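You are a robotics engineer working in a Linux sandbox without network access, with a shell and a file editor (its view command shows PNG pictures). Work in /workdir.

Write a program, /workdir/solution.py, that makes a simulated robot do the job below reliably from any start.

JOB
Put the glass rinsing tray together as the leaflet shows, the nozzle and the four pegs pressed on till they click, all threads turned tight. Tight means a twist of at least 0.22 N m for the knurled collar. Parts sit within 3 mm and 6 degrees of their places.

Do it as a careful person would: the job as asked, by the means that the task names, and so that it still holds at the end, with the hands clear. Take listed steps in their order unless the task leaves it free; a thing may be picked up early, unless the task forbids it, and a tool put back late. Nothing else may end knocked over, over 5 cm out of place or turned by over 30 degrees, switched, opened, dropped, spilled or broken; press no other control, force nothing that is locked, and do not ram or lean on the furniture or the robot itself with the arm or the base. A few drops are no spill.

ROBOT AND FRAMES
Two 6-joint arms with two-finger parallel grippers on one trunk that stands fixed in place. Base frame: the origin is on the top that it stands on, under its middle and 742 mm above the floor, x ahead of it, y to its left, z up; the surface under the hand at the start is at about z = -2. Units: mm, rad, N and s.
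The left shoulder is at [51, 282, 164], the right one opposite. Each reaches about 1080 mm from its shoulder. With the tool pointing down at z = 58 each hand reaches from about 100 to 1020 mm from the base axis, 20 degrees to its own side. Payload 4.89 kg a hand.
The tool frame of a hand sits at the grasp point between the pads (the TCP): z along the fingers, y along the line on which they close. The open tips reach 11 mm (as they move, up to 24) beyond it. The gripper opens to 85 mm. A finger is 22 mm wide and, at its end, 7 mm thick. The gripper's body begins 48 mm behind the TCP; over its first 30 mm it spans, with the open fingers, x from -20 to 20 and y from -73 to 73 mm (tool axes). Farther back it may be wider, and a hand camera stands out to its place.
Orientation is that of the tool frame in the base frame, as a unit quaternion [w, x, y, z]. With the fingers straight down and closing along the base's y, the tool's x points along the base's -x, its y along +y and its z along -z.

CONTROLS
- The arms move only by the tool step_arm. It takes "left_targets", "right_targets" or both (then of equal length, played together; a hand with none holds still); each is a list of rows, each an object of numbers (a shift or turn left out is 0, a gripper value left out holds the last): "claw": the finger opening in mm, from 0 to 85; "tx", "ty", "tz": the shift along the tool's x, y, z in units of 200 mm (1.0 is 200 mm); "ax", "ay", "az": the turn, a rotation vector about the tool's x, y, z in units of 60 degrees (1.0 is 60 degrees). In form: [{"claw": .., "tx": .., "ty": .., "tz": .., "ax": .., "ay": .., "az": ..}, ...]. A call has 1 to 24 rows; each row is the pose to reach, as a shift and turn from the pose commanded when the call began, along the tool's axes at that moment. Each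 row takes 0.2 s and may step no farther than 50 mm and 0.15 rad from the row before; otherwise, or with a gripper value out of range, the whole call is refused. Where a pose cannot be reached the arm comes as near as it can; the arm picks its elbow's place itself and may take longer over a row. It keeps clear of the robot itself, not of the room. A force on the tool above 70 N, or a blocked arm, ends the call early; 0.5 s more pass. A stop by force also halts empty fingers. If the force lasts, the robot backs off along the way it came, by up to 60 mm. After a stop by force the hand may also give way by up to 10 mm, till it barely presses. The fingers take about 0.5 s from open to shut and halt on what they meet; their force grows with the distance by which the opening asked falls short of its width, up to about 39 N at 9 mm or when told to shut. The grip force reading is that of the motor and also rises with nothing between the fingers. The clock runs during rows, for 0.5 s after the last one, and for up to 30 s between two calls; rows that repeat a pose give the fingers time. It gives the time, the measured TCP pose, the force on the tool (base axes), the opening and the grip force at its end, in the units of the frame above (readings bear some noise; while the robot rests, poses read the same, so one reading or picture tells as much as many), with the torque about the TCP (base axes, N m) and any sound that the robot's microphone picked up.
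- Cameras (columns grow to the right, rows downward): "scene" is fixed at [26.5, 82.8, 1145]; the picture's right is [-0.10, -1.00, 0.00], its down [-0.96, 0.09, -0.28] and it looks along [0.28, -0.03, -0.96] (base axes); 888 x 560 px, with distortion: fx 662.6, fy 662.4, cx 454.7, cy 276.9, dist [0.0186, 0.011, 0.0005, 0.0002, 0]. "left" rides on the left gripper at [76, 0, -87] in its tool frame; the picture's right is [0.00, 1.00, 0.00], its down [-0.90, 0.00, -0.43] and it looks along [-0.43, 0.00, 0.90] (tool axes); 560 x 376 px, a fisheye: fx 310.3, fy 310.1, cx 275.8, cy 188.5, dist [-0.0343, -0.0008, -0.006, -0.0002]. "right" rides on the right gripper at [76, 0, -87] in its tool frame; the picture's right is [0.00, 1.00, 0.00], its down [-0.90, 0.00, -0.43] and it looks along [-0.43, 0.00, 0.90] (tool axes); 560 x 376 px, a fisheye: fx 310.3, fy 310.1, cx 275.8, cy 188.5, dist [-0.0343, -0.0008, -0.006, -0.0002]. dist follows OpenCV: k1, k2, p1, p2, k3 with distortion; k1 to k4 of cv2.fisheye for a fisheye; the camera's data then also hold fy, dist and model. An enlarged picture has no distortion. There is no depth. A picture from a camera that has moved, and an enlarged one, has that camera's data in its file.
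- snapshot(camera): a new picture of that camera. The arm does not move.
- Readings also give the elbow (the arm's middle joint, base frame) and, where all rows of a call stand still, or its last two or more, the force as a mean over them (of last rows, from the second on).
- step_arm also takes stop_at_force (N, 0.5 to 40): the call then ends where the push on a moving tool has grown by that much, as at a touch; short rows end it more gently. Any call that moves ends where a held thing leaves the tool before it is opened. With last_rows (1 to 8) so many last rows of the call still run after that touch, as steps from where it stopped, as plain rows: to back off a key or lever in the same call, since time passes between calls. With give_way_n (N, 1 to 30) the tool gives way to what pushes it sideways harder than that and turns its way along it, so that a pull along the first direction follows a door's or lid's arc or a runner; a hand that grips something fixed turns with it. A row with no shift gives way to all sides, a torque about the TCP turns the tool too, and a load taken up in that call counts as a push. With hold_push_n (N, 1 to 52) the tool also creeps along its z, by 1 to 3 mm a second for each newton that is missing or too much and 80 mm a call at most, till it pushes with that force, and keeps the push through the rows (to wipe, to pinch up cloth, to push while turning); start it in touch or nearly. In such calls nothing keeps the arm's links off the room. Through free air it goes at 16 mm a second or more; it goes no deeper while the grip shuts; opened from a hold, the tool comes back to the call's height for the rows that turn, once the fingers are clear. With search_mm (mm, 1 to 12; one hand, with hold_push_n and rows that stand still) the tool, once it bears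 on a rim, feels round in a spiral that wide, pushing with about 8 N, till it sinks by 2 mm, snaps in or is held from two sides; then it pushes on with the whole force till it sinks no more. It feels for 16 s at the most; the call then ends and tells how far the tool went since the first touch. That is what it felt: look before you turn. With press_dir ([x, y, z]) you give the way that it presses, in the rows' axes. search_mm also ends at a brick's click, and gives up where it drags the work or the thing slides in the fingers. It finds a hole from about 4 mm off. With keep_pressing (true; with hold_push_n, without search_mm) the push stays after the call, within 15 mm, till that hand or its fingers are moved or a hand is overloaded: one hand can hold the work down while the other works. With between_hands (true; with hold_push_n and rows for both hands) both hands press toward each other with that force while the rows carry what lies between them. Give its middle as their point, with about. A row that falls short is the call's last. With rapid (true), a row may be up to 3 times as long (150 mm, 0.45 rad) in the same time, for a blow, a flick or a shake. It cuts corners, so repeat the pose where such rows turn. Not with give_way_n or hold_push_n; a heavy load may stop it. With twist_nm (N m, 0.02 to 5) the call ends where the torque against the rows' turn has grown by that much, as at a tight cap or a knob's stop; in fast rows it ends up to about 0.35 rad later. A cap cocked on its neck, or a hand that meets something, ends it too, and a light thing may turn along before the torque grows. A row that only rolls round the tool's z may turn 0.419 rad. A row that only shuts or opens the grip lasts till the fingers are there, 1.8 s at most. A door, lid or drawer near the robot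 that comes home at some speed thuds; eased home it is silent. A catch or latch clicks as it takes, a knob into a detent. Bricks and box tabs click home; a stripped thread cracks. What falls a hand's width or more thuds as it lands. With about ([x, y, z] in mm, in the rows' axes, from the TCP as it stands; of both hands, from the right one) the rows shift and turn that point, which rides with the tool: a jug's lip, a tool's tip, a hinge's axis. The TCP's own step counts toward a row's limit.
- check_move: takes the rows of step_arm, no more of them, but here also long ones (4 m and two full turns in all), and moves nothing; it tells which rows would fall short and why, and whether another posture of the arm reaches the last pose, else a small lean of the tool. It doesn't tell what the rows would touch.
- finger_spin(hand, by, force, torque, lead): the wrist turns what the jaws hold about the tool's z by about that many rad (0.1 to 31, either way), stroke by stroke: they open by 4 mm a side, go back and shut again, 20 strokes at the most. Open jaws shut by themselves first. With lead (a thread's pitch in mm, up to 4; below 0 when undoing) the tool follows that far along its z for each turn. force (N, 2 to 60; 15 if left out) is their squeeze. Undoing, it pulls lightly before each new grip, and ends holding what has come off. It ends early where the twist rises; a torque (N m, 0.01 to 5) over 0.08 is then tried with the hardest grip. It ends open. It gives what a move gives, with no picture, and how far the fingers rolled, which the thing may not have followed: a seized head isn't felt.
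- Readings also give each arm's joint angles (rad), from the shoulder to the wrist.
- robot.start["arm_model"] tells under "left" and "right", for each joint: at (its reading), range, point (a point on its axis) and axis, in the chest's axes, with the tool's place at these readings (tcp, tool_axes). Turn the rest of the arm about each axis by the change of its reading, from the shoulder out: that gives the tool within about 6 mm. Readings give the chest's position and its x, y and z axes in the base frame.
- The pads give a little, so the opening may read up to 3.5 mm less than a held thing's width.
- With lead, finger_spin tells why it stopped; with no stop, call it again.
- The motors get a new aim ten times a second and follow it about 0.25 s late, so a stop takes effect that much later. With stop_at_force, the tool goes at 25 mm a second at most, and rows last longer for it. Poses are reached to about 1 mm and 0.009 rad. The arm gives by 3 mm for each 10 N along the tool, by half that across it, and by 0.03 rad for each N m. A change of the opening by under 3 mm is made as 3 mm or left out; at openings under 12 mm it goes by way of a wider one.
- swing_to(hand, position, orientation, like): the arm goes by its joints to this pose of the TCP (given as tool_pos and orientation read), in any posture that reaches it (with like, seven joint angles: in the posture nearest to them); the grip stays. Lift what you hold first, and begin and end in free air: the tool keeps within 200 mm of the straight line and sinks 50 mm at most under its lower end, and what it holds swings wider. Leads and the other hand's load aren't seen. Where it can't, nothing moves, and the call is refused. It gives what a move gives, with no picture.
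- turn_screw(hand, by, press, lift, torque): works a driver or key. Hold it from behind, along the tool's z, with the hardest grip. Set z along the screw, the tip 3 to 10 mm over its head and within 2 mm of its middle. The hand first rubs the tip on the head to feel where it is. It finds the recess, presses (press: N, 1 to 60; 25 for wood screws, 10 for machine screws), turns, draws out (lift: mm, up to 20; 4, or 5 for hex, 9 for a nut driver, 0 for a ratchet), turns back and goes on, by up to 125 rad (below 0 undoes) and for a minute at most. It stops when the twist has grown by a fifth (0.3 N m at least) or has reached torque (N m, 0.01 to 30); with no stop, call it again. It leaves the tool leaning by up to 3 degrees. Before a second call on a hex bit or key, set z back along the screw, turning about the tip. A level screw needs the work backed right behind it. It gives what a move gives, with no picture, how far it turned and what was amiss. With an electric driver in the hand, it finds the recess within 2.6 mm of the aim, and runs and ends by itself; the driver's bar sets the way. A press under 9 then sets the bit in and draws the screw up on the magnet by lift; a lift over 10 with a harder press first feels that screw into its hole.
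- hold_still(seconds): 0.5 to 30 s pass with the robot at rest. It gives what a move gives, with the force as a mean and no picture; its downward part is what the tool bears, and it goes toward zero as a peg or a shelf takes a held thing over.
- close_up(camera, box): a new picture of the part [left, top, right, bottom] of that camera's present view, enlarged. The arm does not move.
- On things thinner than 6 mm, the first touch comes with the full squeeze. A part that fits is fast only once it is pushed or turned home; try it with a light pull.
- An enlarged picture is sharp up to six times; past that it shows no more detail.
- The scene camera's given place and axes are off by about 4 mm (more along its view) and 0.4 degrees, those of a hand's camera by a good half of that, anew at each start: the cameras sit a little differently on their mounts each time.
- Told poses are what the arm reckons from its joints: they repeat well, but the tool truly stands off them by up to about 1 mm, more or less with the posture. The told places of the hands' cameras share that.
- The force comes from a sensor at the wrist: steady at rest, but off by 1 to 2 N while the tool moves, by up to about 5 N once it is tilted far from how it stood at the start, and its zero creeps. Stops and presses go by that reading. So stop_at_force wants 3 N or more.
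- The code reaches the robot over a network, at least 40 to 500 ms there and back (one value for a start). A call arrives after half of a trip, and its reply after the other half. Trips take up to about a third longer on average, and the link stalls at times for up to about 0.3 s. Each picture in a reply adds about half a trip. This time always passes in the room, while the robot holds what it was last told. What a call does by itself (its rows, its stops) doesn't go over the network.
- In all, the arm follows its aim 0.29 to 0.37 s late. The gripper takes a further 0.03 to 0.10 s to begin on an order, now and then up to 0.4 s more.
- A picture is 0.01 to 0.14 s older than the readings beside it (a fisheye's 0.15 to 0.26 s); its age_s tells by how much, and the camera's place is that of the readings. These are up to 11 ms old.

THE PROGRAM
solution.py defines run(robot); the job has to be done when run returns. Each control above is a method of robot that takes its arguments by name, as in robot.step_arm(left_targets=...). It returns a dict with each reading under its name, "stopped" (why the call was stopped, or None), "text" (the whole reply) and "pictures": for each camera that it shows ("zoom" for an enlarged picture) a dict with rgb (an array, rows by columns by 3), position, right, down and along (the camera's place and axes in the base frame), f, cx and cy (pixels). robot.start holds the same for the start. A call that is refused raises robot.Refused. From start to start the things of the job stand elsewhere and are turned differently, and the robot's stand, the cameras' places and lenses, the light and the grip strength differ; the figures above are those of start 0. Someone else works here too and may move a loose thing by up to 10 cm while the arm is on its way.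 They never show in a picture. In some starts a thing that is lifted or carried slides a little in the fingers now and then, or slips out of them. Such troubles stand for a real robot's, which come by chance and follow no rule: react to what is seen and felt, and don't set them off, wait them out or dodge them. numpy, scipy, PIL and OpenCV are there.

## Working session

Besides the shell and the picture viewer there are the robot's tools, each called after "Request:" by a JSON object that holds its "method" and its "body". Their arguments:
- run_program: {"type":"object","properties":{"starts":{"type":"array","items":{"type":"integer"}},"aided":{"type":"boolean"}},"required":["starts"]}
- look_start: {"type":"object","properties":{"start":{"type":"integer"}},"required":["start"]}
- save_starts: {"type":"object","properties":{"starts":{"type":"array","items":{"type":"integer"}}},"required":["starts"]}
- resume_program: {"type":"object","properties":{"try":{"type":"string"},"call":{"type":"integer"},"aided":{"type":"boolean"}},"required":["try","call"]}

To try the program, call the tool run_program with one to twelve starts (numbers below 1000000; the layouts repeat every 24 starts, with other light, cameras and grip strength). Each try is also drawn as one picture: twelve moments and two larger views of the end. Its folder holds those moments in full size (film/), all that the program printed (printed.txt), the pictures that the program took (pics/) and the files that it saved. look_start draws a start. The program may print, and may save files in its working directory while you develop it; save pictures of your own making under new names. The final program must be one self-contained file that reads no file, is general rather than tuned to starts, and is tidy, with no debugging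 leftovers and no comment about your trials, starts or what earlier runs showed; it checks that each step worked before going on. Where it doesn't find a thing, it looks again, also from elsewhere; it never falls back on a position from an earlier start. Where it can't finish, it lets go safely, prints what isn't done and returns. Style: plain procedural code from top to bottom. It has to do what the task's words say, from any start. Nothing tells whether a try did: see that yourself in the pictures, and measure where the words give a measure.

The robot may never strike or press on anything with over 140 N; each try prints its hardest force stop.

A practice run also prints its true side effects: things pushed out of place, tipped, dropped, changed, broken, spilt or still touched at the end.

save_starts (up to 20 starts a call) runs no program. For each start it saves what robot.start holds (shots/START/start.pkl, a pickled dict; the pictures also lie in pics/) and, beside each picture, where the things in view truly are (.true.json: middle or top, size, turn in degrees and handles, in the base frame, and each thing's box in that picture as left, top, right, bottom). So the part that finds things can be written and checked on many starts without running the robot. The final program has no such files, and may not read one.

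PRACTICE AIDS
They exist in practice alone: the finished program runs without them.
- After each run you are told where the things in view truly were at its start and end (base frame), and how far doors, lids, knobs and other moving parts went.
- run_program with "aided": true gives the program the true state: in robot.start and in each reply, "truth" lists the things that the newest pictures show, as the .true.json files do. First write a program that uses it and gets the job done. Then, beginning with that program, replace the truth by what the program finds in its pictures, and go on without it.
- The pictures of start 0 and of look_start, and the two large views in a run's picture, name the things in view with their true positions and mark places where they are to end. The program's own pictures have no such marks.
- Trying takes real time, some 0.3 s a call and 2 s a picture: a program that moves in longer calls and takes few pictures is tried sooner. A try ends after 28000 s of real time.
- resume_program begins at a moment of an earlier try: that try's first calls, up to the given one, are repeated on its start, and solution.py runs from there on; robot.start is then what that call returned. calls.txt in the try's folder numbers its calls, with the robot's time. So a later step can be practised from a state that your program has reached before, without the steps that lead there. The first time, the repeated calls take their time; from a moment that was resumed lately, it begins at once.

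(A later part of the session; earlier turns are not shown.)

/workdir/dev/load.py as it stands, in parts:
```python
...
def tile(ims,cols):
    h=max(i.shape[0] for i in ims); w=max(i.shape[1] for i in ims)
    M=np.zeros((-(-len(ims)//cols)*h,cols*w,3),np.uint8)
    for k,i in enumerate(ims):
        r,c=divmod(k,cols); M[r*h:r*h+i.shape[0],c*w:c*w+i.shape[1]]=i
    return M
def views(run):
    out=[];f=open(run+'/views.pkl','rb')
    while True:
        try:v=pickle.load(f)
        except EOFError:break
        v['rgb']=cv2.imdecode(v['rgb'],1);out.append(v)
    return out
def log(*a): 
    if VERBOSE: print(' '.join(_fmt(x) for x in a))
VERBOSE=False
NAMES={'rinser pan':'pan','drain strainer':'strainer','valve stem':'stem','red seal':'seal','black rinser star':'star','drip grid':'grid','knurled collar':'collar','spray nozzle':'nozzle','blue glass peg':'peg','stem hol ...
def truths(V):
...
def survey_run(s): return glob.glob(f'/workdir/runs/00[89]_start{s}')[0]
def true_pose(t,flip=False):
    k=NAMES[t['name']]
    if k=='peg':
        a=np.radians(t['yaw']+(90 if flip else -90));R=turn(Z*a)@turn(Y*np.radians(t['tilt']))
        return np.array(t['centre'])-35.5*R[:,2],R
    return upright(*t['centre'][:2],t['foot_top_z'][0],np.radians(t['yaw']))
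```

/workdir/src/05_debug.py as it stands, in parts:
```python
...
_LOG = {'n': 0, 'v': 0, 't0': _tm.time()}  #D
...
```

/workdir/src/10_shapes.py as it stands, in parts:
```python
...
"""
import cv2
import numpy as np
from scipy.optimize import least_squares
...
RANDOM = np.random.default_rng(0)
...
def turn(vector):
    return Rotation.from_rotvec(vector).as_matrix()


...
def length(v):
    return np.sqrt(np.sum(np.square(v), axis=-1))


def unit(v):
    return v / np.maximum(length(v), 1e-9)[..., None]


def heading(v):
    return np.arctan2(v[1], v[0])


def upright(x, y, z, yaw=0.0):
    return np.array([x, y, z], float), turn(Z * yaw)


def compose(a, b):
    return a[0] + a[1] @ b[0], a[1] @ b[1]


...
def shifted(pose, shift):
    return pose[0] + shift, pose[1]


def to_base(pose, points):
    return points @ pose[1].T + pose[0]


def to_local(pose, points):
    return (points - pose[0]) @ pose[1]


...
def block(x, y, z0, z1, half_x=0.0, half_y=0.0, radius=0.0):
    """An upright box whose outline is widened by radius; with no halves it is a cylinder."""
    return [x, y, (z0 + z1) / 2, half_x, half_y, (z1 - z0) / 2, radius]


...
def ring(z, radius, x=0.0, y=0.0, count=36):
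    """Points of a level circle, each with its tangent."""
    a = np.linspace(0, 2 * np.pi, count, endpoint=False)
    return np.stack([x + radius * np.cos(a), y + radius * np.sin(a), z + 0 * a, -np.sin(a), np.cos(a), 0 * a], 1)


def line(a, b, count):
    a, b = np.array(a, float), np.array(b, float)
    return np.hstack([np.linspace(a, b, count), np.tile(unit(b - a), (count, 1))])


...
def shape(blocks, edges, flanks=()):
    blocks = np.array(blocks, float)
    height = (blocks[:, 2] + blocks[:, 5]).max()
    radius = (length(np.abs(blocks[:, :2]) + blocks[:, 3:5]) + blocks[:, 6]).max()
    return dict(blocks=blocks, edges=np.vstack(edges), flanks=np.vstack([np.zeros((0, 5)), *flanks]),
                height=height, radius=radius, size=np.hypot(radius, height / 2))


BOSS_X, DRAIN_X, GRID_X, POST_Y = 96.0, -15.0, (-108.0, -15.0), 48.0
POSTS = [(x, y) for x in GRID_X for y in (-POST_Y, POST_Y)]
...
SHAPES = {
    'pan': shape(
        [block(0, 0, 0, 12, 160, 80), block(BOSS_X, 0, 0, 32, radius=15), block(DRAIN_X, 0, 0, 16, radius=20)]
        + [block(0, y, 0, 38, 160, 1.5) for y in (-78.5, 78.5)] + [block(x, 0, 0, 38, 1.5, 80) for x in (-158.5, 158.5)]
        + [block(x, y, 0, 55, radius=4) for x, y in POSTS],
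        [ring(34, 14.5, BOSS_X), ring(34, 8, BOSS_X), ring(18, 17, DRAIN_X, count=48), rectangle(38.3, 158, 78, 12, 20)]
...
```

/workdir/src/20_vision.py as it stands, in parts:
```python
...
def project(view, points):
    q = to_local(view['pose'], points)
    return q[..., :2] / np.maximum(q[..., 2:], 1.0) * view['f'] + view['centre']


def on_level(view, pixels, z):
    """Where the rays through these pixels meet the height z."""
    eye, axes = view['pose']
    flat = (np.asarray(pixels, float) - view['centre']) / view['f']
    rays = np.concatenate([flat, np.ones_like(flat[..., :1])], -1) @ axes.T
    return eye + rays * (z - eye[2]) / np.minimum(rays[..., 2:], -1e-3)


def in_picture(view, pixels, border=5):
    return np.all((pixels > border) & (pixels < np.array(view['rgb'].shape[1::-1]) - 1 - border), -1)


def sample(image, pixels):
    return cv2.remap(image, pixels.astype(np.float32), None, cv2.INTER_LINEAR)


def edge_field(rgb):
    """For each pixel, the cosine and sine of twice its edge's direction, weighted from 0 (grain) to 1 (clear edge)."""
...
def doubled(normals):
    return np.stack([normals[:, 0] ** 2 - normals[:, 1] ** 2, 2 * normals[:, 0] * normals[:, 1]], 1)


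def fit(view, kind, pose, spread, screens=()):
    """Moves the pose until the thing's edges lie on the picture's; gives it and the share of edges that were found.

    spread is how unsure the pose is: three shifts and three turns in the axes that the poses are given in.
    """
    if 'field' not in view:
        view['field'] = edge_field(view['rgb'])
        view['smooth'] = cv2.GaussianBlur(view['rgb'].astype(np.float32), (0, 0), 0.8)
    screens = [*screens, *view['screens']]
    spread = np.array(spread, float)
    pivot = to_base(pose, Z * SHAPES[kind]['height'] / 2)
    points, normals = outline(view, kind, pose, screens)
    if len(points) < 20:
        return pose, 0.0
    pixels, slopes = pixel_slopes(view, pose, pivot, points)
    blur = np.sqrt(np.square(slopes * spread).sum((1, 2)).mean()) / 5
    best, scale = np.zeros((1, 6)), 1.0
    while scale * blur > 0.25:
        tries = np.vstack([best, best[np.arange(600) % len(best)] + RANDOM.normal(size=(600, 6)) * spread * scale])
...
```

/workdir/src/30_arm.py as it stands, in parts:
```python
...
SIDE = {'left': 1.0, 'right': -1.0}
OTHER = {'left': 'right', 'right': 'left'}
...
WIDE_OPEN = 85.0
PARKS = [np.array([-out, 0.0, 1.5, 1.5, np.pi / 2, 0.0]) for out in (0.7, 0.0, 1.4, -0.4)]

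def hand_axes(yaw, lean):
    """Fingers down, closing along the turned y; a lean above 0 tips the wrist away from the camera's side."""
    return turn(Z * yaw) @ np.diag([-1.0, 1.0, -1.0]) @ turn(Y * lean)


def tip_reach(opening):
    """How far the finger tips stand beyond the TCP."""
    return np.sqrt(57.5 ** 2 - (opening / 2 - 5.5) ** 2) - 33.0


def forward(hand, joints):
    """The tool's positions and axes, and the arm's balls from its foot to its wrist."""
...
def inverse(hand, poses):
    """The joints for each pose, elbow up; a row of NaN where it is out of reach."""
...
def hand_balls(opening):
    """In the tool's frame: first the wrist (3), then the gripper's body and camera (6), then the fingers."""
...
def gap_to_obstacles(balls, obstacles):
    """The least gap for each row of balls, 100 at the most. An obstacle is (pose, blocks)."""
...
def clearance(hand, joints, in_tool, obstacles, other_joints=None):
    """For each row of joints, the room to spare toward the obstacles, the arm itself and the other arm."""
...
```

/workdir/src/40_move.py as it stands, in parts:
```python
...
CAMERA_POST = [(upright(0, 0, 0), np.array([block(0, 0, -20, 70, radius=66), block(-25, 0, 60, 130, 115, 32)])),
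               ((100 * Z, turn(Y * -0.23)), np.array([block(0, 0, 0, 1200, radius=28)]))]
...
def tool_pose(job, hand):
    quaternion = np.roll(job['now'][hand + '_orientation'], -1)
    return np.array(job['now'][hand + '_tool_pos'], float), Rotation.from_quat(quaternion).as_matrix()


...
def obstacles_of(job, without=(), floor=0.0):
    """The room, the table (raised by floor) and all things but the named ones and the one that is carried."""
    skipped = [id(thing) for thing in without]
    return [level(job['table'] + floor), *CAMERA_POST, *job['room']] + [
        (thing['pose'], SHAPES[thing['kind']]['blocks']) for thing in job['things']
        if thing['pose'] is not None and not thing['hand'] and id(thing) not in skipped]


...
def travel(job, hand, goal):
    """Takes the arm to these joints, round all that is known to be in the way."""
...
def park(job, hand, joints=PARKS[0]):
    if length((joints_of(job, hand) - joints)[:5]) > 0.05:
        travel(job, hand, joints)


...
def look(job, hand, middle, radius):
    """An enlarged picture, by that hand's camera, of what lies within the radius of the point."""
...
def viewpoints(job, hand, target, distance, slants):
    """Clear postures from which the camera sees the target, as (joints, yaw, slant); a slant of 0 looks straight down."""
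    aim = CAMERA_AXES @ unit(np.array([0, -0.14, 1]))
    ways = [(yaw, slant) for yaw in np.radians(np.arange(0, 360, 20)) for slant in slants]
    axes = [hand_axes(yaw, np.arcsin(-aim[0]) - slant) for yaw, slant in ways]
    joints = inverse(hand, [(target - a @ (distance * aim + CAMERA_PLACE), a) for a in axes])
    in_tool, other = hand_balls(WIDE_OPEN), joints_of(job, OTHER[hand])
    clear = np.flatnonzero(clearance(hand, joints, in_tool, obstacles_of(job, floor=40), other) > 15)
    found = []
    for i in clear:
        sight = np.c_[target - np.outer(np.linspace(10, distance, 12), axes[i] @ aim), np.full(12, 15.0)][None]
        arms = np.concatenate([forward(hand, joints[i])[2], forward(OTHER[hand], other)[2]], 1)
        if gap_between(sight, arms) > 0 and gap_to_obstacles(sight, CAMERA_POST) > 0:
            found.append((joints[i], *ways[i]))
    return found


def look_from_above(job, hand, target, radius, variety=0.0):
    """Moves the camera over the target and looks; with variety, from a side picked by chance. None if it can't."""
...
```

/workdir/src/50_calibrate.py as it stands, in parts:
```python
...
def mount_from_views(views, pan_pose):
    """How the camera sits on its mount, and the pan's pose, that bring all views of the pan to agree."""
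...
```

View /workdir/v/a.png

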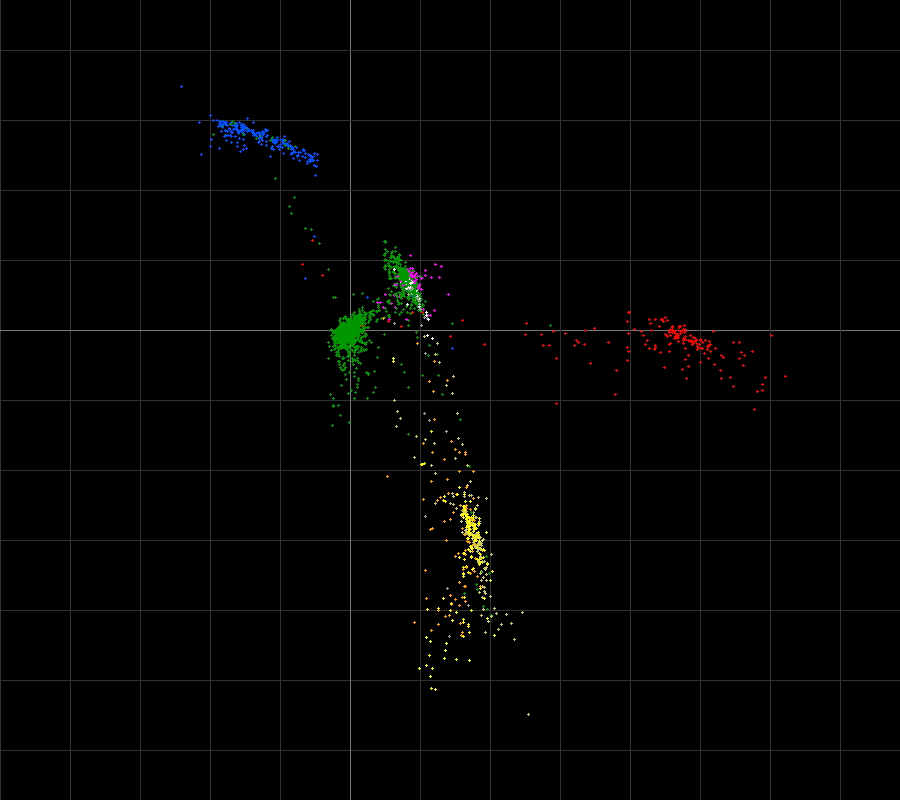

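```bash
cd /workdir && cat > src/45_find.py <<'E'


# ---------------------------------------------------------------- finding the room and the things in pictures

LEAFLET = np.array([block(0, 158, -170, 6, 214, 162)])
COLOURS = {'peg': 'blue', 'seal': 'red', 'stem': 'brass', 'nozzle': 'brass'}
PAINTED = {'pan': ring(12, 35, DRAIN_X), 'holder': ring(22, 19), 'stem': line((0, 0, 22), (0, 0, 68), 12),
           'strainer': ring(8, 8), 'seal': ring(8, 10), 'collar': ring(25, 13), 'star': ring(9, 44.5),
           'nozzle': ring(10, 5), 'grid': ring(28, 41), 'peg': line((0, 0, 5), (0, 0, 66), 12)}


def tints(rgb):
    """For each pixel, its red and its blue against its green."""
    logs = np.log(cv2.GaussianBlur(rgb.astype(np.float32), (0, 0), 1.2) + 4)
    return logs[..., ::2] - logs[..., 1:2]


def table_tint(views):
    every = np.concatenate([tints(view['rgb'])[::8, ::8].reshape(-1, 2) for view in views])
    greenness = -every @ [1.0, 0.6] - np.abs(every[:, 0] - every[:, 1] - 0.12)
    return np.median(every[greenness > np.quantile(greenness, 0.6)], 0)


def painted(job, view, colour):
    """Which pixels have the colour, judged against the table's green."""
    if 'tints' not in view:
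        view['tints'] = np.moveaxis(tints(view['rgb']) - job['table_tint'][view['hand']], 2, 0)
    red, blue = view['tints']
    green = (red + 0.3 * np.abs(blue) < 0.11) & (np.abs(blue) < 0.2)
    return dict(green=green, plain=~green & (red > 0) & (red < 0.5) & (np.abs(blue) < 0.45), blue=blue > 0.47,
                red=(red > 0.65) & (blue > -0.45), brass=(blue < -0.3) & (red > 0.17) & (red < 0.8))[colour].astype(np.uint8)


def wall_at(x, y, yaw):
    return upright(x, y, 0, yaw), np.array([block(500, 0, -100, 2000, 500, 3000)])


def measure_room(job, views):
    """Finds the table's outline, the wall along its far edge, and the leaflet that leans back in front of the wall."""
    cell = 4.0
    points = np.stack(np.meshgrid(np.arange(-100, 1000, cell), np.arange(-900, 900, cell), [job['table']]), -1)[:, :, 0]
    green = np.zeros(points.shape[:2], np.uint8)
    for view in views:
        green |= cv2.morphologyEx(sample(painted(job, view, 'green'), project(view, points)), cv2.MORPH_OPEN, np.ones((4, 4)))
    labels = cv2.connectedComponents(cv2.erode(green, np.ones((5, 5))))[1]
    patches = [i for i in np.unique(labels[length(points - [300, 0, 0]) < 350]) if i and np.sum(labels == i) > 100]
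    if not patches:
        raise RuntimeError('the table was not seen')
    corners = cv2.convexHull(points[np.isin(labels, patches), :2].astype(np.float32))[:, 0]
    yaws = np.radians(np.arange(-20, 21))
    depths = (corners @ [np.cos(yaws), np.sin(yaws)]).max(0)
    wall = wall_at((depths / np.cos(yaws)).min(), 0, yaws[(depths / np.cos(yaws)).argmin()])

    patch = np.stack(np.meshgrid(*[np.arange(-65, 66) * cell] * 2, [0.0]), -1)[:, :, 0]
    allowed = (to_local(wall[0], points)[..., 0] < -140) & (points[..., 0] > 300)
    matches = []
    for yaw in np.radians(np.arange(-30, 31)):
        local = patch @ turn(Z * yaw)
        outside = np.maximum(-local[..., 0], np.abs(local[..., 1]) - 210)
        border = np.sign(outside) * (np.abs(outside) < 24) * (local[..., 0] < 80)
        merit = cv2.filter2D(green - np.float32(0.5), -1, border) * allowed
        matches.append((merit.max(), *points.reshape(-1, 3)[merit.argmax()], yaw - np.pi / 2))
    leaflet = compose(upright(*max(matches)[1:]), (np.zeros(3), turn(X * np.radians(57))))
    job['table_corners'], job['room'] = corners, [wall, (leaflet, LEAFLET)]
    job['green'] = green  #D
    log('room', wall[0], leaflet)  #D


def ring_spots(view, z, radii, least, most=4):
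    """Middles of the level circles with these radii that the picture shows at the height z, the clearest first."""
    corners = on_level(view, np.array([[0, 0], [0, 1], [1, 0], [1, 1], [.5, .5]]) * view['rgb'].shape[1::-1], z)
    low, high = np.maximum(corners.min(0), corners[4] - 260), np.minimum(corners.max(0), corners[4] + 260)
    points = np.stack(np.meshgrid(np.arange(low[0], high[0]), np.arange(low[1], high[1]), [z]), -1)[:, :, 0]
    pixels = project(view, points)
    field = edge_field(sample(cv2.GaussianBlur(view['rgb'], (0, 0), 0.8), pixels)) * in_picture(view, pixels)[..., None]
    offsets = np.moveaxis(np.mgrid[:2 * int(max(radii)) + 5, :2 * int(max(radii)) + 5][::-1], 0, 2) - int(max(radii)) - 2
    bands = [np.exp(-(length(offsets) - radius) ** 2) for radius in radii]
    weight = sum(band / band.sum() for band in bands) / len(bands)
    merit = sum(cv2.filter2D(field[..., i], -1, weight * doubled(unit(offsets))[..., i], borderType=cv2.BORDER_CONSTANT)
                for i in (0, 1))
    peaks = (merit > least) & (merit == cv2.dilate(merit, np.ones((9, 9))))
    return points[peaks][np.argsort(-merit[peaks])[:most]]


def colour_spots(job, view, colour, z, area):
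    """Middle and long direction of each patch of the colour whose size could be about that area at the height z."""
    labels = cv2.connectedComponents(cv2.morphologyEx(painted(job, view, colour), cv2.MORPH_CLOSE, np.ones((7, 7))))[1]
    spots = []
    for i in np.flatnonzero(np.bincount(labels.ravel())[1:] > 60) + 1:
        pixels = np.argwhere(labels == i)[:, ::-1]
        points = on_level(view, pixels, z)
        if 0.25 < len(points) * (length(points.mean(0) - view['pose'][0]) / view['f']) ** 2 / area < 2.6:
            spots.append((points.mean(0), heading(np.linalg.eigh(np.cov(points[:, :2].T))[1][:, 1])))
    return spots


def resting(kind, middle, yaw, tilt):
    """The pose of a thing with its middle there and its axis tilted by so many degrees toward yaw."""
    axes = turn(Z * yaw) @ turn(Y * np.radians(tilt))
    return middle - axes[:, 2] * SHAPES[kind]['height'] / 2, axes


def guesses(job, view, kind, z):
    """Rough poses of what may be a thing of this kind that rests at the height z."""
    if kind == 'pan':
        return [shifted(upright(*boss[:2], z, heading(boss - drain)), -BOSS_X * unit((boss - drain) * [1, 1, 0]))
                for boss, drain in product(ring_spots(view, z + 34, (8, 14.5), 0.35), ring_spots(view, z + 18, (17,), 0.35))
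                if abs(length((boss - drain)[:2]) - BOSS_X + DRAIN_X) < 6]
    if kind == 'grid':
        return [upright(*(a + b)[:2] / 2, z, heading(a - b) + np.pi / 2)
                for a, b in combinations(ring_spots(view, z + 28, (5.2,), 0.5, 12), 2) if abs(length(a - b) - 2 * POST_Y) < 4]
    if kind == 'holder':
        return [upright(*spot[:2], z, yaw) for spot, _ in colour_spots(job, view, 'brass', z + 44, 260)
                for yaw in np.arange(4) * np.pi / 8]
    if kind == 'peg':
        return [resting(kind, spot, yaw + flip, 94.3) for spot, yaw in colour_spots(job, view, 'blue', z + 10.1, 1400)
                for flip in (0, np.pi)]
    if kind in ('seal', 'nozzle'):
        return [upright(*spot[:2], z) for spot, _ in colour_spots(job, view, COLOURS[kind], z + SHAPES[kind]['height'] / 2, 420)]
    top, radii = {'collar': (25, (6.7, 19.8)), 'strainer': (8, (15,)), 'star': (9, (41.7, 47.3))}[kind]
    return [upright(*spot[:2], z) for spot in ring_spots(view, z + top, radii, 0.25)]


def likeness(job, view, kind, pose, spread, screens=()):
    """Fits the thing to the picture; gives its pose and how well its edges and its colour agree, from 0 to 1."""
    pose, share = fit(view, kind, pose, spread, screens)
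    pixels = project(view, to_base(pose, PAINTED[kind][:, :3]))
    colour = sample(painted(job, view, COLOURS.get(kind, 'plain')), pixels[None]).mean()
    return pose, share * min(1.0, 1.5 * colour)


def in_sight(job, eye, point):
    sight = np.c_[np.linspace(point, eye, 30), np.zeros(30)]
    return gap_to_obstacles(sight[None], job['room'] + CAMERA_POST)[0] > -5


def sightings(job, view, kind, z):
    """The things of this kind that the picture shows on the table, as (pose, likeness)."""
    found = []
    for pose in guesses(job, view, kind, z):
        middle = middle_of(kind, pose)
        if cv2.pointPolygonTest(job['table_corners'], middle[:2].tolist(), True) > -15 and in_sight(job, view['pose'][0], middle):
            spread = {'pan': (1.5, 1.5, 3, 0, 0, 0.02), 'grid': (1, 1, 3, 0, 0, 0.02), 'holder': (5, 5, 2, 0, 0, 0.12),
                      'peg': (4, 4, 2, 0, 0, 0.06)}.get(kind, (2.5, 2.5, 2, 0, 0, 0))
            found.append(likeness(job, view, kind, pose, spread))
    return found
E
python3 - <<'E'
p='/workdir/src/10_shapes.py';t=open(p).read()
t=t.replace("import cv2\n","from itertools import combinations, product\n\nimport cv2\n",1)
t+='''

def middle_of(kind, pose):
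    return to_base(pose, Z * SHAPES[kind]['height'] / 2)
'''
open(p,'w').write(t)
p='/workdir/src/20_vision.py';t=open(p).read()
t=t.replace("np.stack([normals[:, 0] ** 2 - normals[:, 1] ** 2, 2 * normals[:, 0] * normals[:, 1]], 1)","np.stack([normals[..., 0] ** 2 - normals[..., 1] ** 2, 2 * normals[..., 0] * normals[..., 1]], -1)")
t=t.replace("pivot = to_base(pose, Z * SHAPES[kind]['height'] / 2)","pivot = middle_of(kind, pose)")
open(p,'w').write(t)
E
cat > dev/det.py <<'E'
exec(open('/workdir/dev/load.py').read())
import time
from multiprocessing import Pool
cv2.setNumThreads(1)
def one(s):
    t0=time.time()
    V=views(survey_run(s));T=truths(V);V=V[:22]
    job=dict(table=-5.0,table_tint={h:table_tint([v for v in V if v['hand']==h]) for h in SIDE})
    measure_room(job,V)
    L=[t for t in T if t['name']=='leaflet'][0]
    w=job['room'][0][0];lf=job['room'][1][0];Lp=true_pose(L)
    out='%d wall %.0f %.0f gap %.0f leaf %s %.0f |'%(s,w[0][0],np.degrees(heading(w[1][:,0])),-to_local(w,to_base(Lp,np.array([[-210,76,0],[210,76,0],[0,96,0]])))[:,0].max(),to_local(Lp,lf[0])[:2].round(),np.degrees(heading(lf[1][:,0]))-L['yaw'])
    for k in ('pan','holder','strainer','seal','collar','star','nozzle','grid','peg'):
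        S=[x for v in V for x in sightings(job,v,k,-5.0)]
        C=np.array([t['centre'] for t in T if NAMES.get(t['name'])==k])
        good=[[] for c in C];bad=[0]
        for p,a in S:
            d=length((middle_of(k,p)-C)[:,:2])
            (good[d.argmin()] if d.min()<12 else bad).append(a)
        out+=' %s %d/%d'%(k[:4],100*min(max(g+[0]) for g in good),100*max(bad))
    return out+' %.0fs'%(time.time()-t0),cv2.resize(255*job['green'].T[::-1,::-1],None,fx=.5,fy=.5)
if __name__=='__main__':
    R=Pool(2).map(one,[int(a) for a in sys.argv[1:]] or range(24,48))
    for r in R: print(r[0])
    cv2.imwrite('v/a.png',tile([cv2.cvtColor(r[1],cv2.COLOR_GRAY2BGR) for r in R],6))
E
OMP_NUM_THREADS=1 OPENBLAS_NUM_THREADS=1 python3 dev/det.py
```

```text
24 wall 765 6 gap 57 leaf [ -4. -91.] -1 | pan 98/31 hold 100/52 stra 85/39 seal 97/0 coll 100/54 star 89/21 nozz 90/45 grid 99/15 peg 72/31 12s
25 wall 728 -2 gap 53 leaf [ -3. -88.] -1 | pan 88/21 hold 100/39 stra 87/44 seal 100/0 coll 100/50 star 91/22 nozz 92/48 grid 97/25 peg 72/41 11s
26 wall 693 6 gap 42 leaf [ -1. -91.] 0 | pan 95/33 hold 95/41 stra 86/37 seal 94/0 coll 100/66 star 97/19 nozz 80/46 grid 96/16 peg 76/35 11s
27 wall 738 -7 gap 36 leaf [ -9. -93.] -1 | pan 95/36 hold 100/35 stra 90/40 seal 96/0 coll 100/64 star 90/23 nozz 90/57 grid 100/12 peg 66/27 12s
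28 wall 737 -3 gap 20 leaf [ -4. -90.] -1 | pan 97/32 hold 100/56 stra 86/36 seal 97/0 coll 100/62 star 87/28 nozz 79/46 grid 100/20 peg 70/30 11s
29 wall 740 -1 gap 26 leaf [ -3. -90.] -1 | pan 95/29 hold 97/30 stra 89/40 seal 95/0 coll 100/63 star 96/30 nozz 92/44 grid 100/19 peg 74/28 11s
30 wall 771 -5 gap 80 leaf [ -4. -88.] 0 | pan 91/38 hold 100/33 stra 83/44 seal 94/0 coll 83/57 star 91/23 nozz 87/43 grid 100/19 peg 70/38 12s
31 wall 732 0 gap 45 leaf [ -1. -91.] 1 | pan 96/28 hold 100/19 stra 84/48 seal 98/0 coll 100/67 star 95/15 nozz 88/45 grid 100/16 peg 67/6 10s
32 wall 752 -5 gap 45 leaf [ -0. -91.] 0 | pan 96/33 hold 100/29 stra 84/45 seal 95/0 coll 100/62 star 91/20 nozz 87/43 grid 96/17 peg 70/29 12s
33 wall 735 2 gap 35 leaf [ -5. -92.] -1 | pan 93/8 hold 100/43 stra 86/42 seal 94/0 coll 100/64 star 85/41 nozz 92/48 grid 100/17 peg 68/44 12s
34 wall 765 6 gap 24 leaf [ -2. -91.] 0 | pan 95/31 hold 100/37 stra 85/42 seal 98/0 coll 100/63 star 91/25 nozz 91/50 grid 88/16 peg 58/0 10s
35 wall 752 -1 gap 22 leaf [ -5. -93.] -1 | pan 92/34 hold 100/35 stra 86/36 seal 96/0 coll 100/63 star 90/25 nozz 91/56 grid 100/13 peg 61/14 11s
36 wall 733 3 gap 69 leaf [ -3. -92.] -1 | pan 88/14 hold 100/43 stra 88/58 seal 93/0 coll 100/55 star 87/22 nozz 75/32 grid 89/12 peg 58/27 12s
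37 wall 758 5 gap 14 leaf [ -0. -93.] 0 | pan 94/33 hold 100/18 stra 87/34 seal 95/0 coll 100/65 star 92/26 nozz 85/46 grid 98/10 peg 65/44 10s
38 wall 726 4 gap 31 leaf [ -1. -92.] 0 | pan 97/38 hold 100/20 stra 89/37 seal 96/0 coll 100/67 star 87/30 nozz 92/54 grid 100/15 peg 66/23 12s
39 wall 686 -1 gap 30 leaf [ -6. -85.] 0 | pan 96/36 hold 100/33 stra 84/35 seal 96/0 coll 96/57 star 90/21 nozz 87/57 grid 100/20 peg 62/31 12s
40 wall 705 2 gap 29 leaf [ -4. -88.] -0 | pan 90/10 hold 100/41 stra 87/43 seal 99/0 coll 100/61 star 95/27 nozz 91/48 grid 100/11 peg 70/0 9s
41 wall 688 6 gap 33 leaf [ -3. -90.] 0 | pan 89/26 hold 100/54 stra 85/41 seal 93/0 coll 100/65 star 86/25 nozz 82/49 grid 96/13 peg 71/50 11s
42 wall 745 4 gap 51 leaf [ -4. -89.] 0 | pan 98/31 hold 100/33 stra 87/36 seal 93/0 coll 100/53 star 99/19 nozz 89/48 grid 99/12 peg 74/35 11s
43 wall 763 -4 gap 18 leaf [-11. -91.] -1 | pan 91/24 hold 100/50 stra 90/40 seal 94/0 coll 100/69 star 89/21 nozz 80/51 grid 85/18 peg 69/30 10s
44 wall 644 6 gap 30 leaf [ -9. -88.] 0 | pan 96/34 hold 100/47 stra 84/44 seal 96/0 coll 100/61 star 91/21 nozz 85/44 grid 91/16 peg 76/17 12s
45 wall 744 4 gap 35 leaf [ -5. -92.] 1 | pan 97/32 hold 100/43 stra 88/39 seal 98/0 coll 100/66 star 95/19 nozz 90/46 grid 98/40 peg 62/32 12s
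46 wall 746 2 gap 45 leaf [ -4. -88.] 1 | pan 95/20 hold 100/40 stra 86/36 seal 96/0 coll 100/65 star 98/16 nozz 82/55 grid 94/14 peg 71/9 10s
47 wall 725 -2 gap 38 leaf [ -3. -87.] 0 | pan 98/34 hold 100/27 stra 87/43 seal 98/0 coll 100/65 star 95/23 nozz 88/53 grid 100/24 peg 61/18 12s
```

View /workdir/v/a.png

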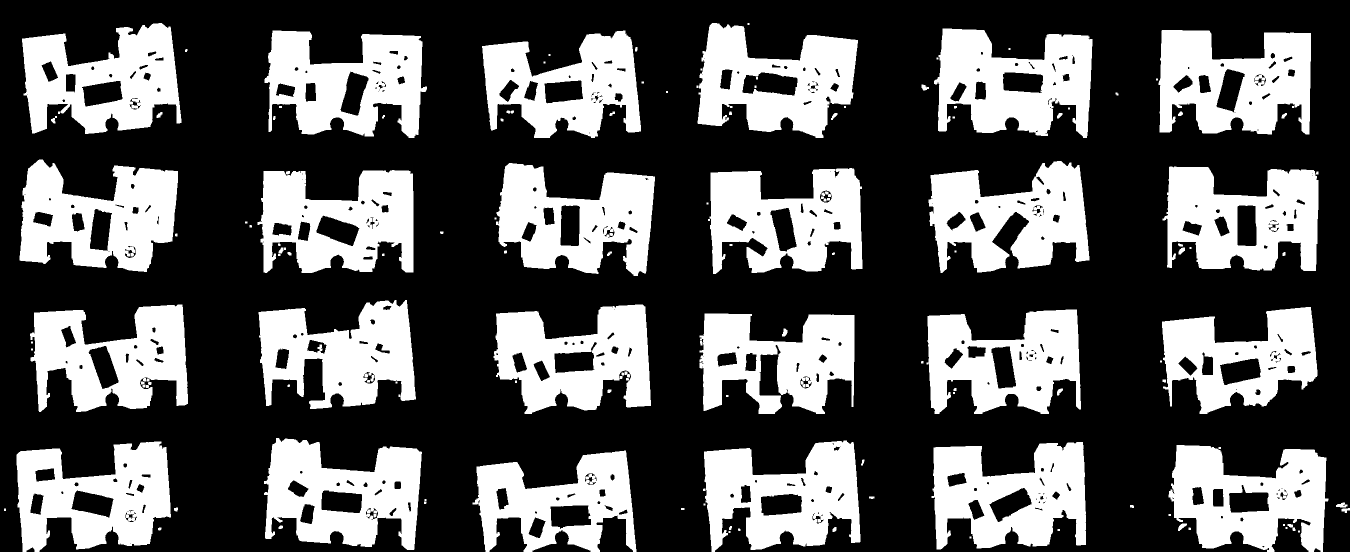

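```bash
cd /workdir && python3 - <<'E'
p='/workdir/src/45_find.py';t=open(p).read()
old=t[t.index("    corners = cv2.convexHull"):t.index("    patch = np.stack")]
new='''    top = points[np.isin(labels, patches), :2]
    edges = []
    for yaw in np.radians(np.arange(-18, 19)):
        depths = top @ [np.cos(yaw), np.sin(yaw)]
        for depth in depths.max() - np.arange(0, 90, 3):
            edges.append((np.sum(np.sign(depth - depths[np.abs(depths - depth) < 12])), (depth + 6) / np.cos(yaw), 0, yaw))
    wall = wall_at(*max(edges)[1:])

'''
t=t.replace(old,new).replace("job['table_corners'], job['room'] = corners, [wall, (leaflet, LEAFLET)]","job['table_corners'], job['room'] = cv2.convexHull(top.astype(np.float32)), [wall, (leaflet, LEAFLET)]")
open(p,'w').write(t)
p='/workdir/src/30_arm.py';t=open(p).read()
t=t.replace("[np.array([-out, 0.0, 1.5, 1.5, np.pi / 2, 0.0]) for out in (0.7, 0.0, 1.4, -0.4)]","[np.array([-out, -0.25, 1.65, 1.4, np.pi / 2, 0.0]) for out in (0.6, 0.0, 1.4, -0.5)]")
open(p,'w').write(t)
p='/workdir/src/40_move.py';t=open(p).read()
t=t.replace("gap_to_obstacles(sight, CAMERA_POST) > 0","gap_to_obstacles(sight, CAMERA_POST) > 0")
open(p,'w').write(t)
E
cat >> src/05_debug.py <<'E'
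_NAMES = {'rinser pan': 'pan', 'drain strainer': 'strainer', 'valve stem': 'stem', 'red seal': 'seal', 'black rinser star': 'star', 'drip grid': 'grid', 'knurled collar': 'collar', 'spray nozzle': 'nozzle', 'blue glass peg': 'peg', 'stem holder': 'holder'}  #D
def log_error(job, what, kind, pose, *more):  #D
    import numpy as np  #D
    m = middle_of(kind, pose)  #D
    T = [t for t in job['now'].get('truth') or [] if _NAMES.get(t['name']) == kind]  #D
    t = min(T, key=lambda t: length(m - t['centre'])) if T else None  #D
    log(what, kind, pose, *more, *(['ERR', np.round(m - t['centre'], 1), 'tilt', t['tilt'], 'yaw', t['yaw']] if t else []))  #D
def log_state(job, name):  #D
    _pk.dump({k: v for k, v in job.items() if k not in ('robot', 'now', 'green')}, open('job_%d.pkl' % _LOG['n'], 'wb'))  #D
    log('=====', name)  #D
E
cat >> src/50_calibrate.py <<'E'


def calibrate(job, hand):
    """Pictures the pan from seven sides; that gives the camera's true place on the hand and the table's height."""
    pan = first(job, 'pan')
    middle = middle_of('pan', pan['pose'])
    park(job, OTHER[hand])
    options = [option[0] for option in viewpoints(job, hand, middle, 290, (-0.3, 0.1, 0.55))]
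    if not options:
        raise RuntimeError('the hand camera cannot be brought over the pan')
    axes, chosen = forward(hand, options)[1].reshape(-1, 9), [RANDOM.integers(len(options))]
    while len(chosen) < 7:
        chosen.append(length(axes[:, None] - axes[chosen]).min(1).argmax())
    views = []
    for joints in sorted((options[i] for i in chosen), key=lambda joints: joints[5]):
        travel(job, hand, joints)
        views.append(look(job, hand, middle, 135))
    job['camera_error'][hand], pan['pose'] = mount_from_views(views, pan['pose'])
    job['table'] = pan['pose'][0][2]
    log_error(job, 'calibrated ' + hand, 'pan', pan['pose'], job['camera_error'][hand] * [1, 1, 1, 57, 57, 57])  #D
E
cat > src/48_survey.py <<'E'


# ---------------------------------------------------------------- keeping track of the things
# A thing has a kind and a pose (None while it is missing). A carried one has a hand and a hold, its pose in the
# tool's frame; one that is built in has a seat, its pose in the pan's frame.

KINDS = ['pan', 'holder', 'stem', 'strainer', 'seal', 'collar', 'star', 'nozzle'] + ['grid'] * 2 + ['peg'] * 4
TILES = [(530, 540), (330, 560), (150, 590), (230, 400), (330, 330), (540, 330), (520, 110), (330, 130), (240, 0),
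         (130, 130), (90, 230)]
LIKE_ENOUGH = 0.5


def first(job, kind):
    return next(thing for thing in job['things'] if thing['kind'] == kind)


def set_pose(job, thing, pose):
    """Notes where a thing is, and with it what stands in it."""
    thing['pose'] = pose
    for part in job['things']:
        if part['seat'] is not None and part['base'] == thing['kind']:
            part['pose'] = None if pose is None else compose(pose, part['seat'])


def missing(job):
    return [thing for thing in job['things'] if thing['pose'] is None and thing['seat'] is None]


def screens_of(job, thing):
    """All that may hide this thing from a camera."""
    return [(compose(tool_pose(job, other['hand']), other['hold']) if other['hand'] else other['pose'],
             SHAPES[other['kind']]['blocks']) for other in job['things'] if other is not thing and other['pose'] is not None]


def recognise(job, views):
    """Gives each missing thing the best sighting of its kind that doesn't lie where another thing is."""
    kinds = sorted({thing['kind'] for thing in missing(job)})
    found = [(kind, *sighting) for kind in kinds for view in views for sighting in sightings(job, view, kind, job['table'])]
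    for kind, pose, merit in sorted(found, key=lambda sighting: -sighting[2]):
        thing = next((thing for thing in missing(job) if thing['kind'] == kind), None)
        spot = np.r_[middle_of(kind, pose)[:2], job['table'] + 8, 0]
        if thing and merit > LIKE_ENOUGH and gap_to_obstacles(spot[None, None], screens_of(job, thing)) > 4:
            set_pose(job, thing, pose)
            log_error(job, 'found', kind, pose, merit)  #D


def survey(job, variety):
    """Pictures the whole table with both hand cameras."""
    views = []
    for hand, side in SIDE.items():
        park(job, OTHER[hand])
        views += [look_from_above(job, hand, np.array([x, side * y, job['table']]), 180, variety) for x, y in TILES]
    return [view for view in views if view]


def near_hand(point):
    return 'left' if point[1] > 0 else 'right'


def search(job, point):
    """Looks for what is missing: round the point from several sides, then all over the table."""
    for hand, variety in ((near_hand(point), 0), (near_hand(point), 6), (OTHER[near_hand(point)], 0)):
        park(job, OTHER[hand])
        view = look_from_above(job, hand, np.r_[point[:2], job['table']], 190, variety)
        recognise(job, [view] if view else [])
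        if not missing(job):
            return
    recognise(job, survey(job, 3))
    if missing(job):
        raise RuntimeError('the %s was not found' % missing(job)[0]['kind'])


def spoke_yaw(view, pose):
    """The star's pose, turned so that a spoke lies along its x."""
    circles = np.stack([ring(8, radius, count=180)[:, :3] for radius in (22, 28, 34)])
    shade = np.log(sample(view['rgb'], project(view, to_base(pose, circles)))[..., 1] + 8.0).mean(0)
    return pose[0], pose[1] @ turn(Z * np.angle(-np.fft.fft(shade)[6].conj()) / 6)


def confirm(job, view, thing, spread):
    """Corrects a resting thing's pose by the picture; tells whether it is there."""
    kind = thing['kind']
    pose, merit = likeness(job, view, kind, thing['pose'], spread, screens_of(job, thing))
    if kind == 'star':
        pose = spoke_yaw(view, pose)
    log_error(job, 'confirm', kind, pose, merit, 'moved', pose[0] - thing['pose'][0])  #D
    if merit > LIKE_ENOUGH:
        set_pose(job, thing, pose)
    return merit > LIKE_ENOUGH
E
cat > src/60_plan.py <<'E'


# ---------------------------------------------------------------- planning how a part is taken and brought

# The width between the pads, and the heights on the part between which they lie.
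GRIPS = {'stem': (12, 28, 48), 'strainer': (12, 10.5, 21), 'seal': (26, 1.5, 9), 'collar': (42, 8, 25),
         'star': (24, 9.5, 14), 'nozzle': (18, 6, 17), 'grid': (6, 31, 46), 'peg': (24, 2.5, 17)}
YAWS = np.radians(np.arange(0, 360, 15))
PLAY = 18.0
APPROACH = 55.0


def grasp_on(kind, yaw, lean, lying=False):
    """The tool's pose in the part's frame, such that the part's axis runs through the pads' lowest corner region."""
    width, low, high = GRIPS[kind]
    axes, slant, height = hand_axes(yaw, lean), max(abs(lean), 1e-3), 0.6 * (high - low)
    edge = axes[:, 0] * (1 if lean >= 0 else -1)
    offset = min(height / np.sin(2 * slant), 11 / np.cos(slant)) - height * np.tan(slant)
    if lying:
        offset = max(offset, 22 * np.cos(slant) - width / 2 + 2)
    return low * Z - offset * unit(edge * [1, 1, 0]) + 11 * edge - tip_reach(width) * axes[:, 2], axes


def grasp_families(thing):
    """The ways to grip a part as it rests, as (cost, grasps); the grasps of a family differ only by the part's symmetry."""
    kind, down = thing['kind'], -thing['pose'][1][2]
    if down[2] < -0.9:
        yaws = np.radians([90, 270]) if kind == 'grid' else YAWS
        return [(abs(lean) / 10 + (lean < 0), [grasp_on(kind, yaw, np.radians(lean)) for yaw in yaws])
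                for lean in (0, 15, -15, 30, -30, 45)]
    return [(cost, [grasp_on(kind, heading(down) + np.pi * (lean > 0), np.radians(lean), True)])
            for cost, lean in ((0, -42), (0.5, -34), (1, -50), (1.5, 56), (2, -25), (2.5, 66), (3, 48))]


def backed_off(pose, distance):
    return shifted(pose, -distance * pose[1][:, 2])


def easiest(job, hand, poses, opening, obstacles, other_joints, rise):
    """Of these poses of the tool, the one that is best reached and left again upward, as (cost, index)."""
    in_tool = hand_balls(opening)
    joints = inverse(hand, poses)
    room = np.where(clearance(hand, joints, in_tool, obstacles, other_joints) > 0, 100.0, -1.0)
    ways = [[shifted(pose, Z * up) for pose in poses] for up in (14, 35, rise, rise + 40)]
    for way in ways + [[backed_off(pose, APPROACH) for pose in poses]]:
        room[room > 0] = np.minimum(room[room > 0], clearance(hand, inverse(hand, way)[room > 0], in_tool, obstacles, other_joints))
    cost = np.where(room > 3, 20 / np.clip(room, 3, 14) + 0.15 * np.abs(joints[:, 5]) + 0.3 * np.abs(joints[:, 4] - np.pi / 2)
                    + 0.5 * np.abs(joints[:, 2] - 2.0), np.inf)
    return cost.min(), cost.argmin()


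def postures(job):
    """The choices of a working hand and of where the other arm waits, as (cost, hand, joints of the other arm)."""
    return [(0.7 * rank, hand, joints) for rank, joints in enumerate(PARKS) for hand in SIDE]


def plan_transfer(job, thing, places, rise, variety):
    """The easiest way to bring a part to one of the places: hand, the other arm's joints, grasp and index of the place."""
    obstacles, opening = obstacles_of(job, [thing]), GRIPS[thing['kind']][0] + PLAY
    options = [(cost + extra + variety * RANDOM.random(), hand, other, grasps)
               for cost, hand, other in postures(job) for extra, grasps in grasp_families(thing)]
    least, plan = np.inf, None
    for cost, hand, other, grasps in sorted(options, key=lambda option: option[0]):
        if cost + 2.8 > least:
            break
        taking, i = easiest(job, hand, [compose(thing['pose'], grasp) for grasp in grasps], opening, obstacles, other, 50)
        if cost + taking < least:
            placing, j = easiest(job, hand, [compose(place, grasps[i]) for place in places], opening - 6, obstacles, other, rise)
            if cost + taking + placing < least:
                least, plan = cost + taking + placing, (hand, other, grasps[i], j)
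    log('plan', thing['kind'], least, *([plan[0], plan[1][0], plan[2], plan[3]] if plan else []))  #D
    job['least'] = least  #D
    return plan
E
cat > dev/plan_test.py <<'E'
exec(open('/workdir/dev/load.py').read())
import time
from multiprocessing import Pool
cv2.setNumThreads(1)
STEPS=[('stem',(96,0,13),34),('strainer',(-15,0,11),55),('seal',(96,0,34),86),('collar',(96,0,22),86),('star',(96,0,61),86),('nozzle',(96,0,75),86),('grid',(-108,0,12),55),('grid',(-15,0,12),55)]+[('peg',(x,y,40),55) for x,y in POSTS]
def make_job(s):
    import os
    f=f'/tmp/job{s}.pkl'
    if os.path.exists(f): return pickle.load(open(f,'rb'))
    V=views(survey_run(s));T=truths(V);V=V[:22]
    job=dict(table=[t for t in T if t['name']=='rinser pan'][0]['foot_top_z'][0],now={},table_tint={h:table_tint([v for v in V if v['hand']==h]) for h in SIDE})
    job['things']=[dict(kind=k,pose=None,hand=None,hold=None,seat=None,base=None) for k in KINDS]
    first(job,'stem').update(base='holder',seat=upright(0,0,6))
    measure_room(job,V);recognise(job,V)
    assert not missing(job)
    for t in job['things']:
        if t['kind']!='stem':
            z=(middle_of('peg',t['pose'])[2]-10.1) if t['kind']=='peg' else t['pose'][0][2]
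            set_pose(job,t,shifted(t['pose'],Z*(job['table']-z)))
    pickle.dump(job,open(f,'wb'));return job
def one(s):
    job=make_job(s);t0=time.time()
    w=job['room'][0][0]
    out='%d w%.0f,%.0f'%(s,w[0][0],np.degrees(heading(w[1][:,0])))
    for k,p,top in STEPS:
        t=next(t for t in job['things'] if t['kind']==k and t['base']!='pan')
        seats=[upright(*p,y) for y in {'grid':YAWS[::12],'star':YAWS[::4]}.get(k,YAWS)]
        pl=plan_transfer(job,t,[compose(first(job,'pan')['pose'],q) for q in seats],top+15-p[2],0)
        out+=' %s:'%k[:3]+('%s%.0f/%.0f/%.0f'%(pl[0][0],[tuple(q) for q in PARKS].index(tuple(pl[1])),np.degrees(np.arcsin(pl[2][1][2,0])),job['least']) if pl else 'NONE')
        t.update(base='pan',seat=seats[0]);set_pose(job,first(job,'pan'),first(job,'pan')['pose'])
    return out+' %.0fs'%(time.time()-t0)
if __name__=='__main__':
    for r in Pool(2).map(one,[int(a) for a in sys.argv[1:]] or range(24,48)): print(r)
E
export OMP_NUM_THREADS=1 OPENBLAS_NUM_THREADS=1; python3 dev/plan_test.py | sed -E 's/ [a-z]{3}:[lr]0\/(0|-42)\/[34]//g'
```

```text
24 w765,6 col:l1/0/4 noz:l0/30/7 peg:r2/-50/7 2s
25 w730,-2 gri:r1/0/5 peg:NONE peg:r0/-50/6 peg:r0/48/11 1s
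26 w697,6 ste:r0/15/6 col:r0/15/5 sta:l1/0/4 gri:r1/0/5 peg:r0/-50/5 peg:r0/66/6 peg:r0/-50/5 peg:l1/56/6 2s
27 w741,-7 col:r0/30/6 peg:NONE peg:r0/-50/4 peg:l1/66/8 1s
28 w740,-3 sta:r0/30/7 gri:r1/0/5 peg:l3/-42/6 peg:r0/66/11 peg:NONE 2s
29 w745,-1 peg:NONE peg:r0/-34/4 1s
30 w773,-5 sea:r0/30/7 peg:l3/56/10 peg:r0/-50/5 1s
31 w735,0 gri:r1/0/4 peg:NONE peg:r0/56/6 peg:r0/56/5 peg:r0/66/7 1s
32 w753,-5 col:r0/30/6 sta:l1/0/4 peg:l1/56/6 peg:l1/66/8 peg:l1/56/6 1s
33 w740,2 sea:r0/30/8 noz:r1/0/4 gri:l0/15/5 peg:NONE peg:r0/-34/6 peg:l1/56/6 2s
34 w767,6 sea:r0/15/5 peg:r0/-50/5 1s
35 w760,-1 ste:r0/15/5 sea:l2/0/5 gri:r1/0/4 peg:r0/-50/6 peg:NONE 1s
36 w738,3 sta:r0/30/6 gri:r3/45/15 peg:r0/-50/5 peg:NONE 1s
37 w767,5 sea:r0/-15/6 sta:r0/15/5 peg:r0/-42/5 peg:l0/-50/8 peg:NONE 2s
38 w731,4 col:l1/0/4 sta:r0/30/6 peg:r0/56/5 peg:NONE peg:NONE peg:NONE 1s
39 w692,-1 str:l0/30/7 col:r0/30/7 peg:NONE peg:l2/56/12 peg:r1/-50/7 2s
40 w703,2 col:l2/0/5 peg:r0/56/5 peg:r0/-50/4 peg:NONE peg:l1/-50/6 1s
41 w695,6 ste:l1/0/4 gri:r1/15/6 peg:NONE peg:r0/66/8 1s
42 w752,4 peg:l3/66/11 peg:l0/-50/6 2s
43 w767,-4 sta:r0/15/5 gri:l0/15/5 peg:NONE 2s
44 w646,6 peg:NONE peg:NONE 2s
45 w743,4 sta:r0/15/5 gri:l0/30/7 peg:NONE peg:l3/56/7 2s
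46 w750,2 col:r0/30/6 gri:r1/0/4 peg:NONE peg:NONE peg:l1/-42/5 1s
47 w730,-2 peg:r0/66/11 peg:NONE peg:r0/-50/7 1s
```

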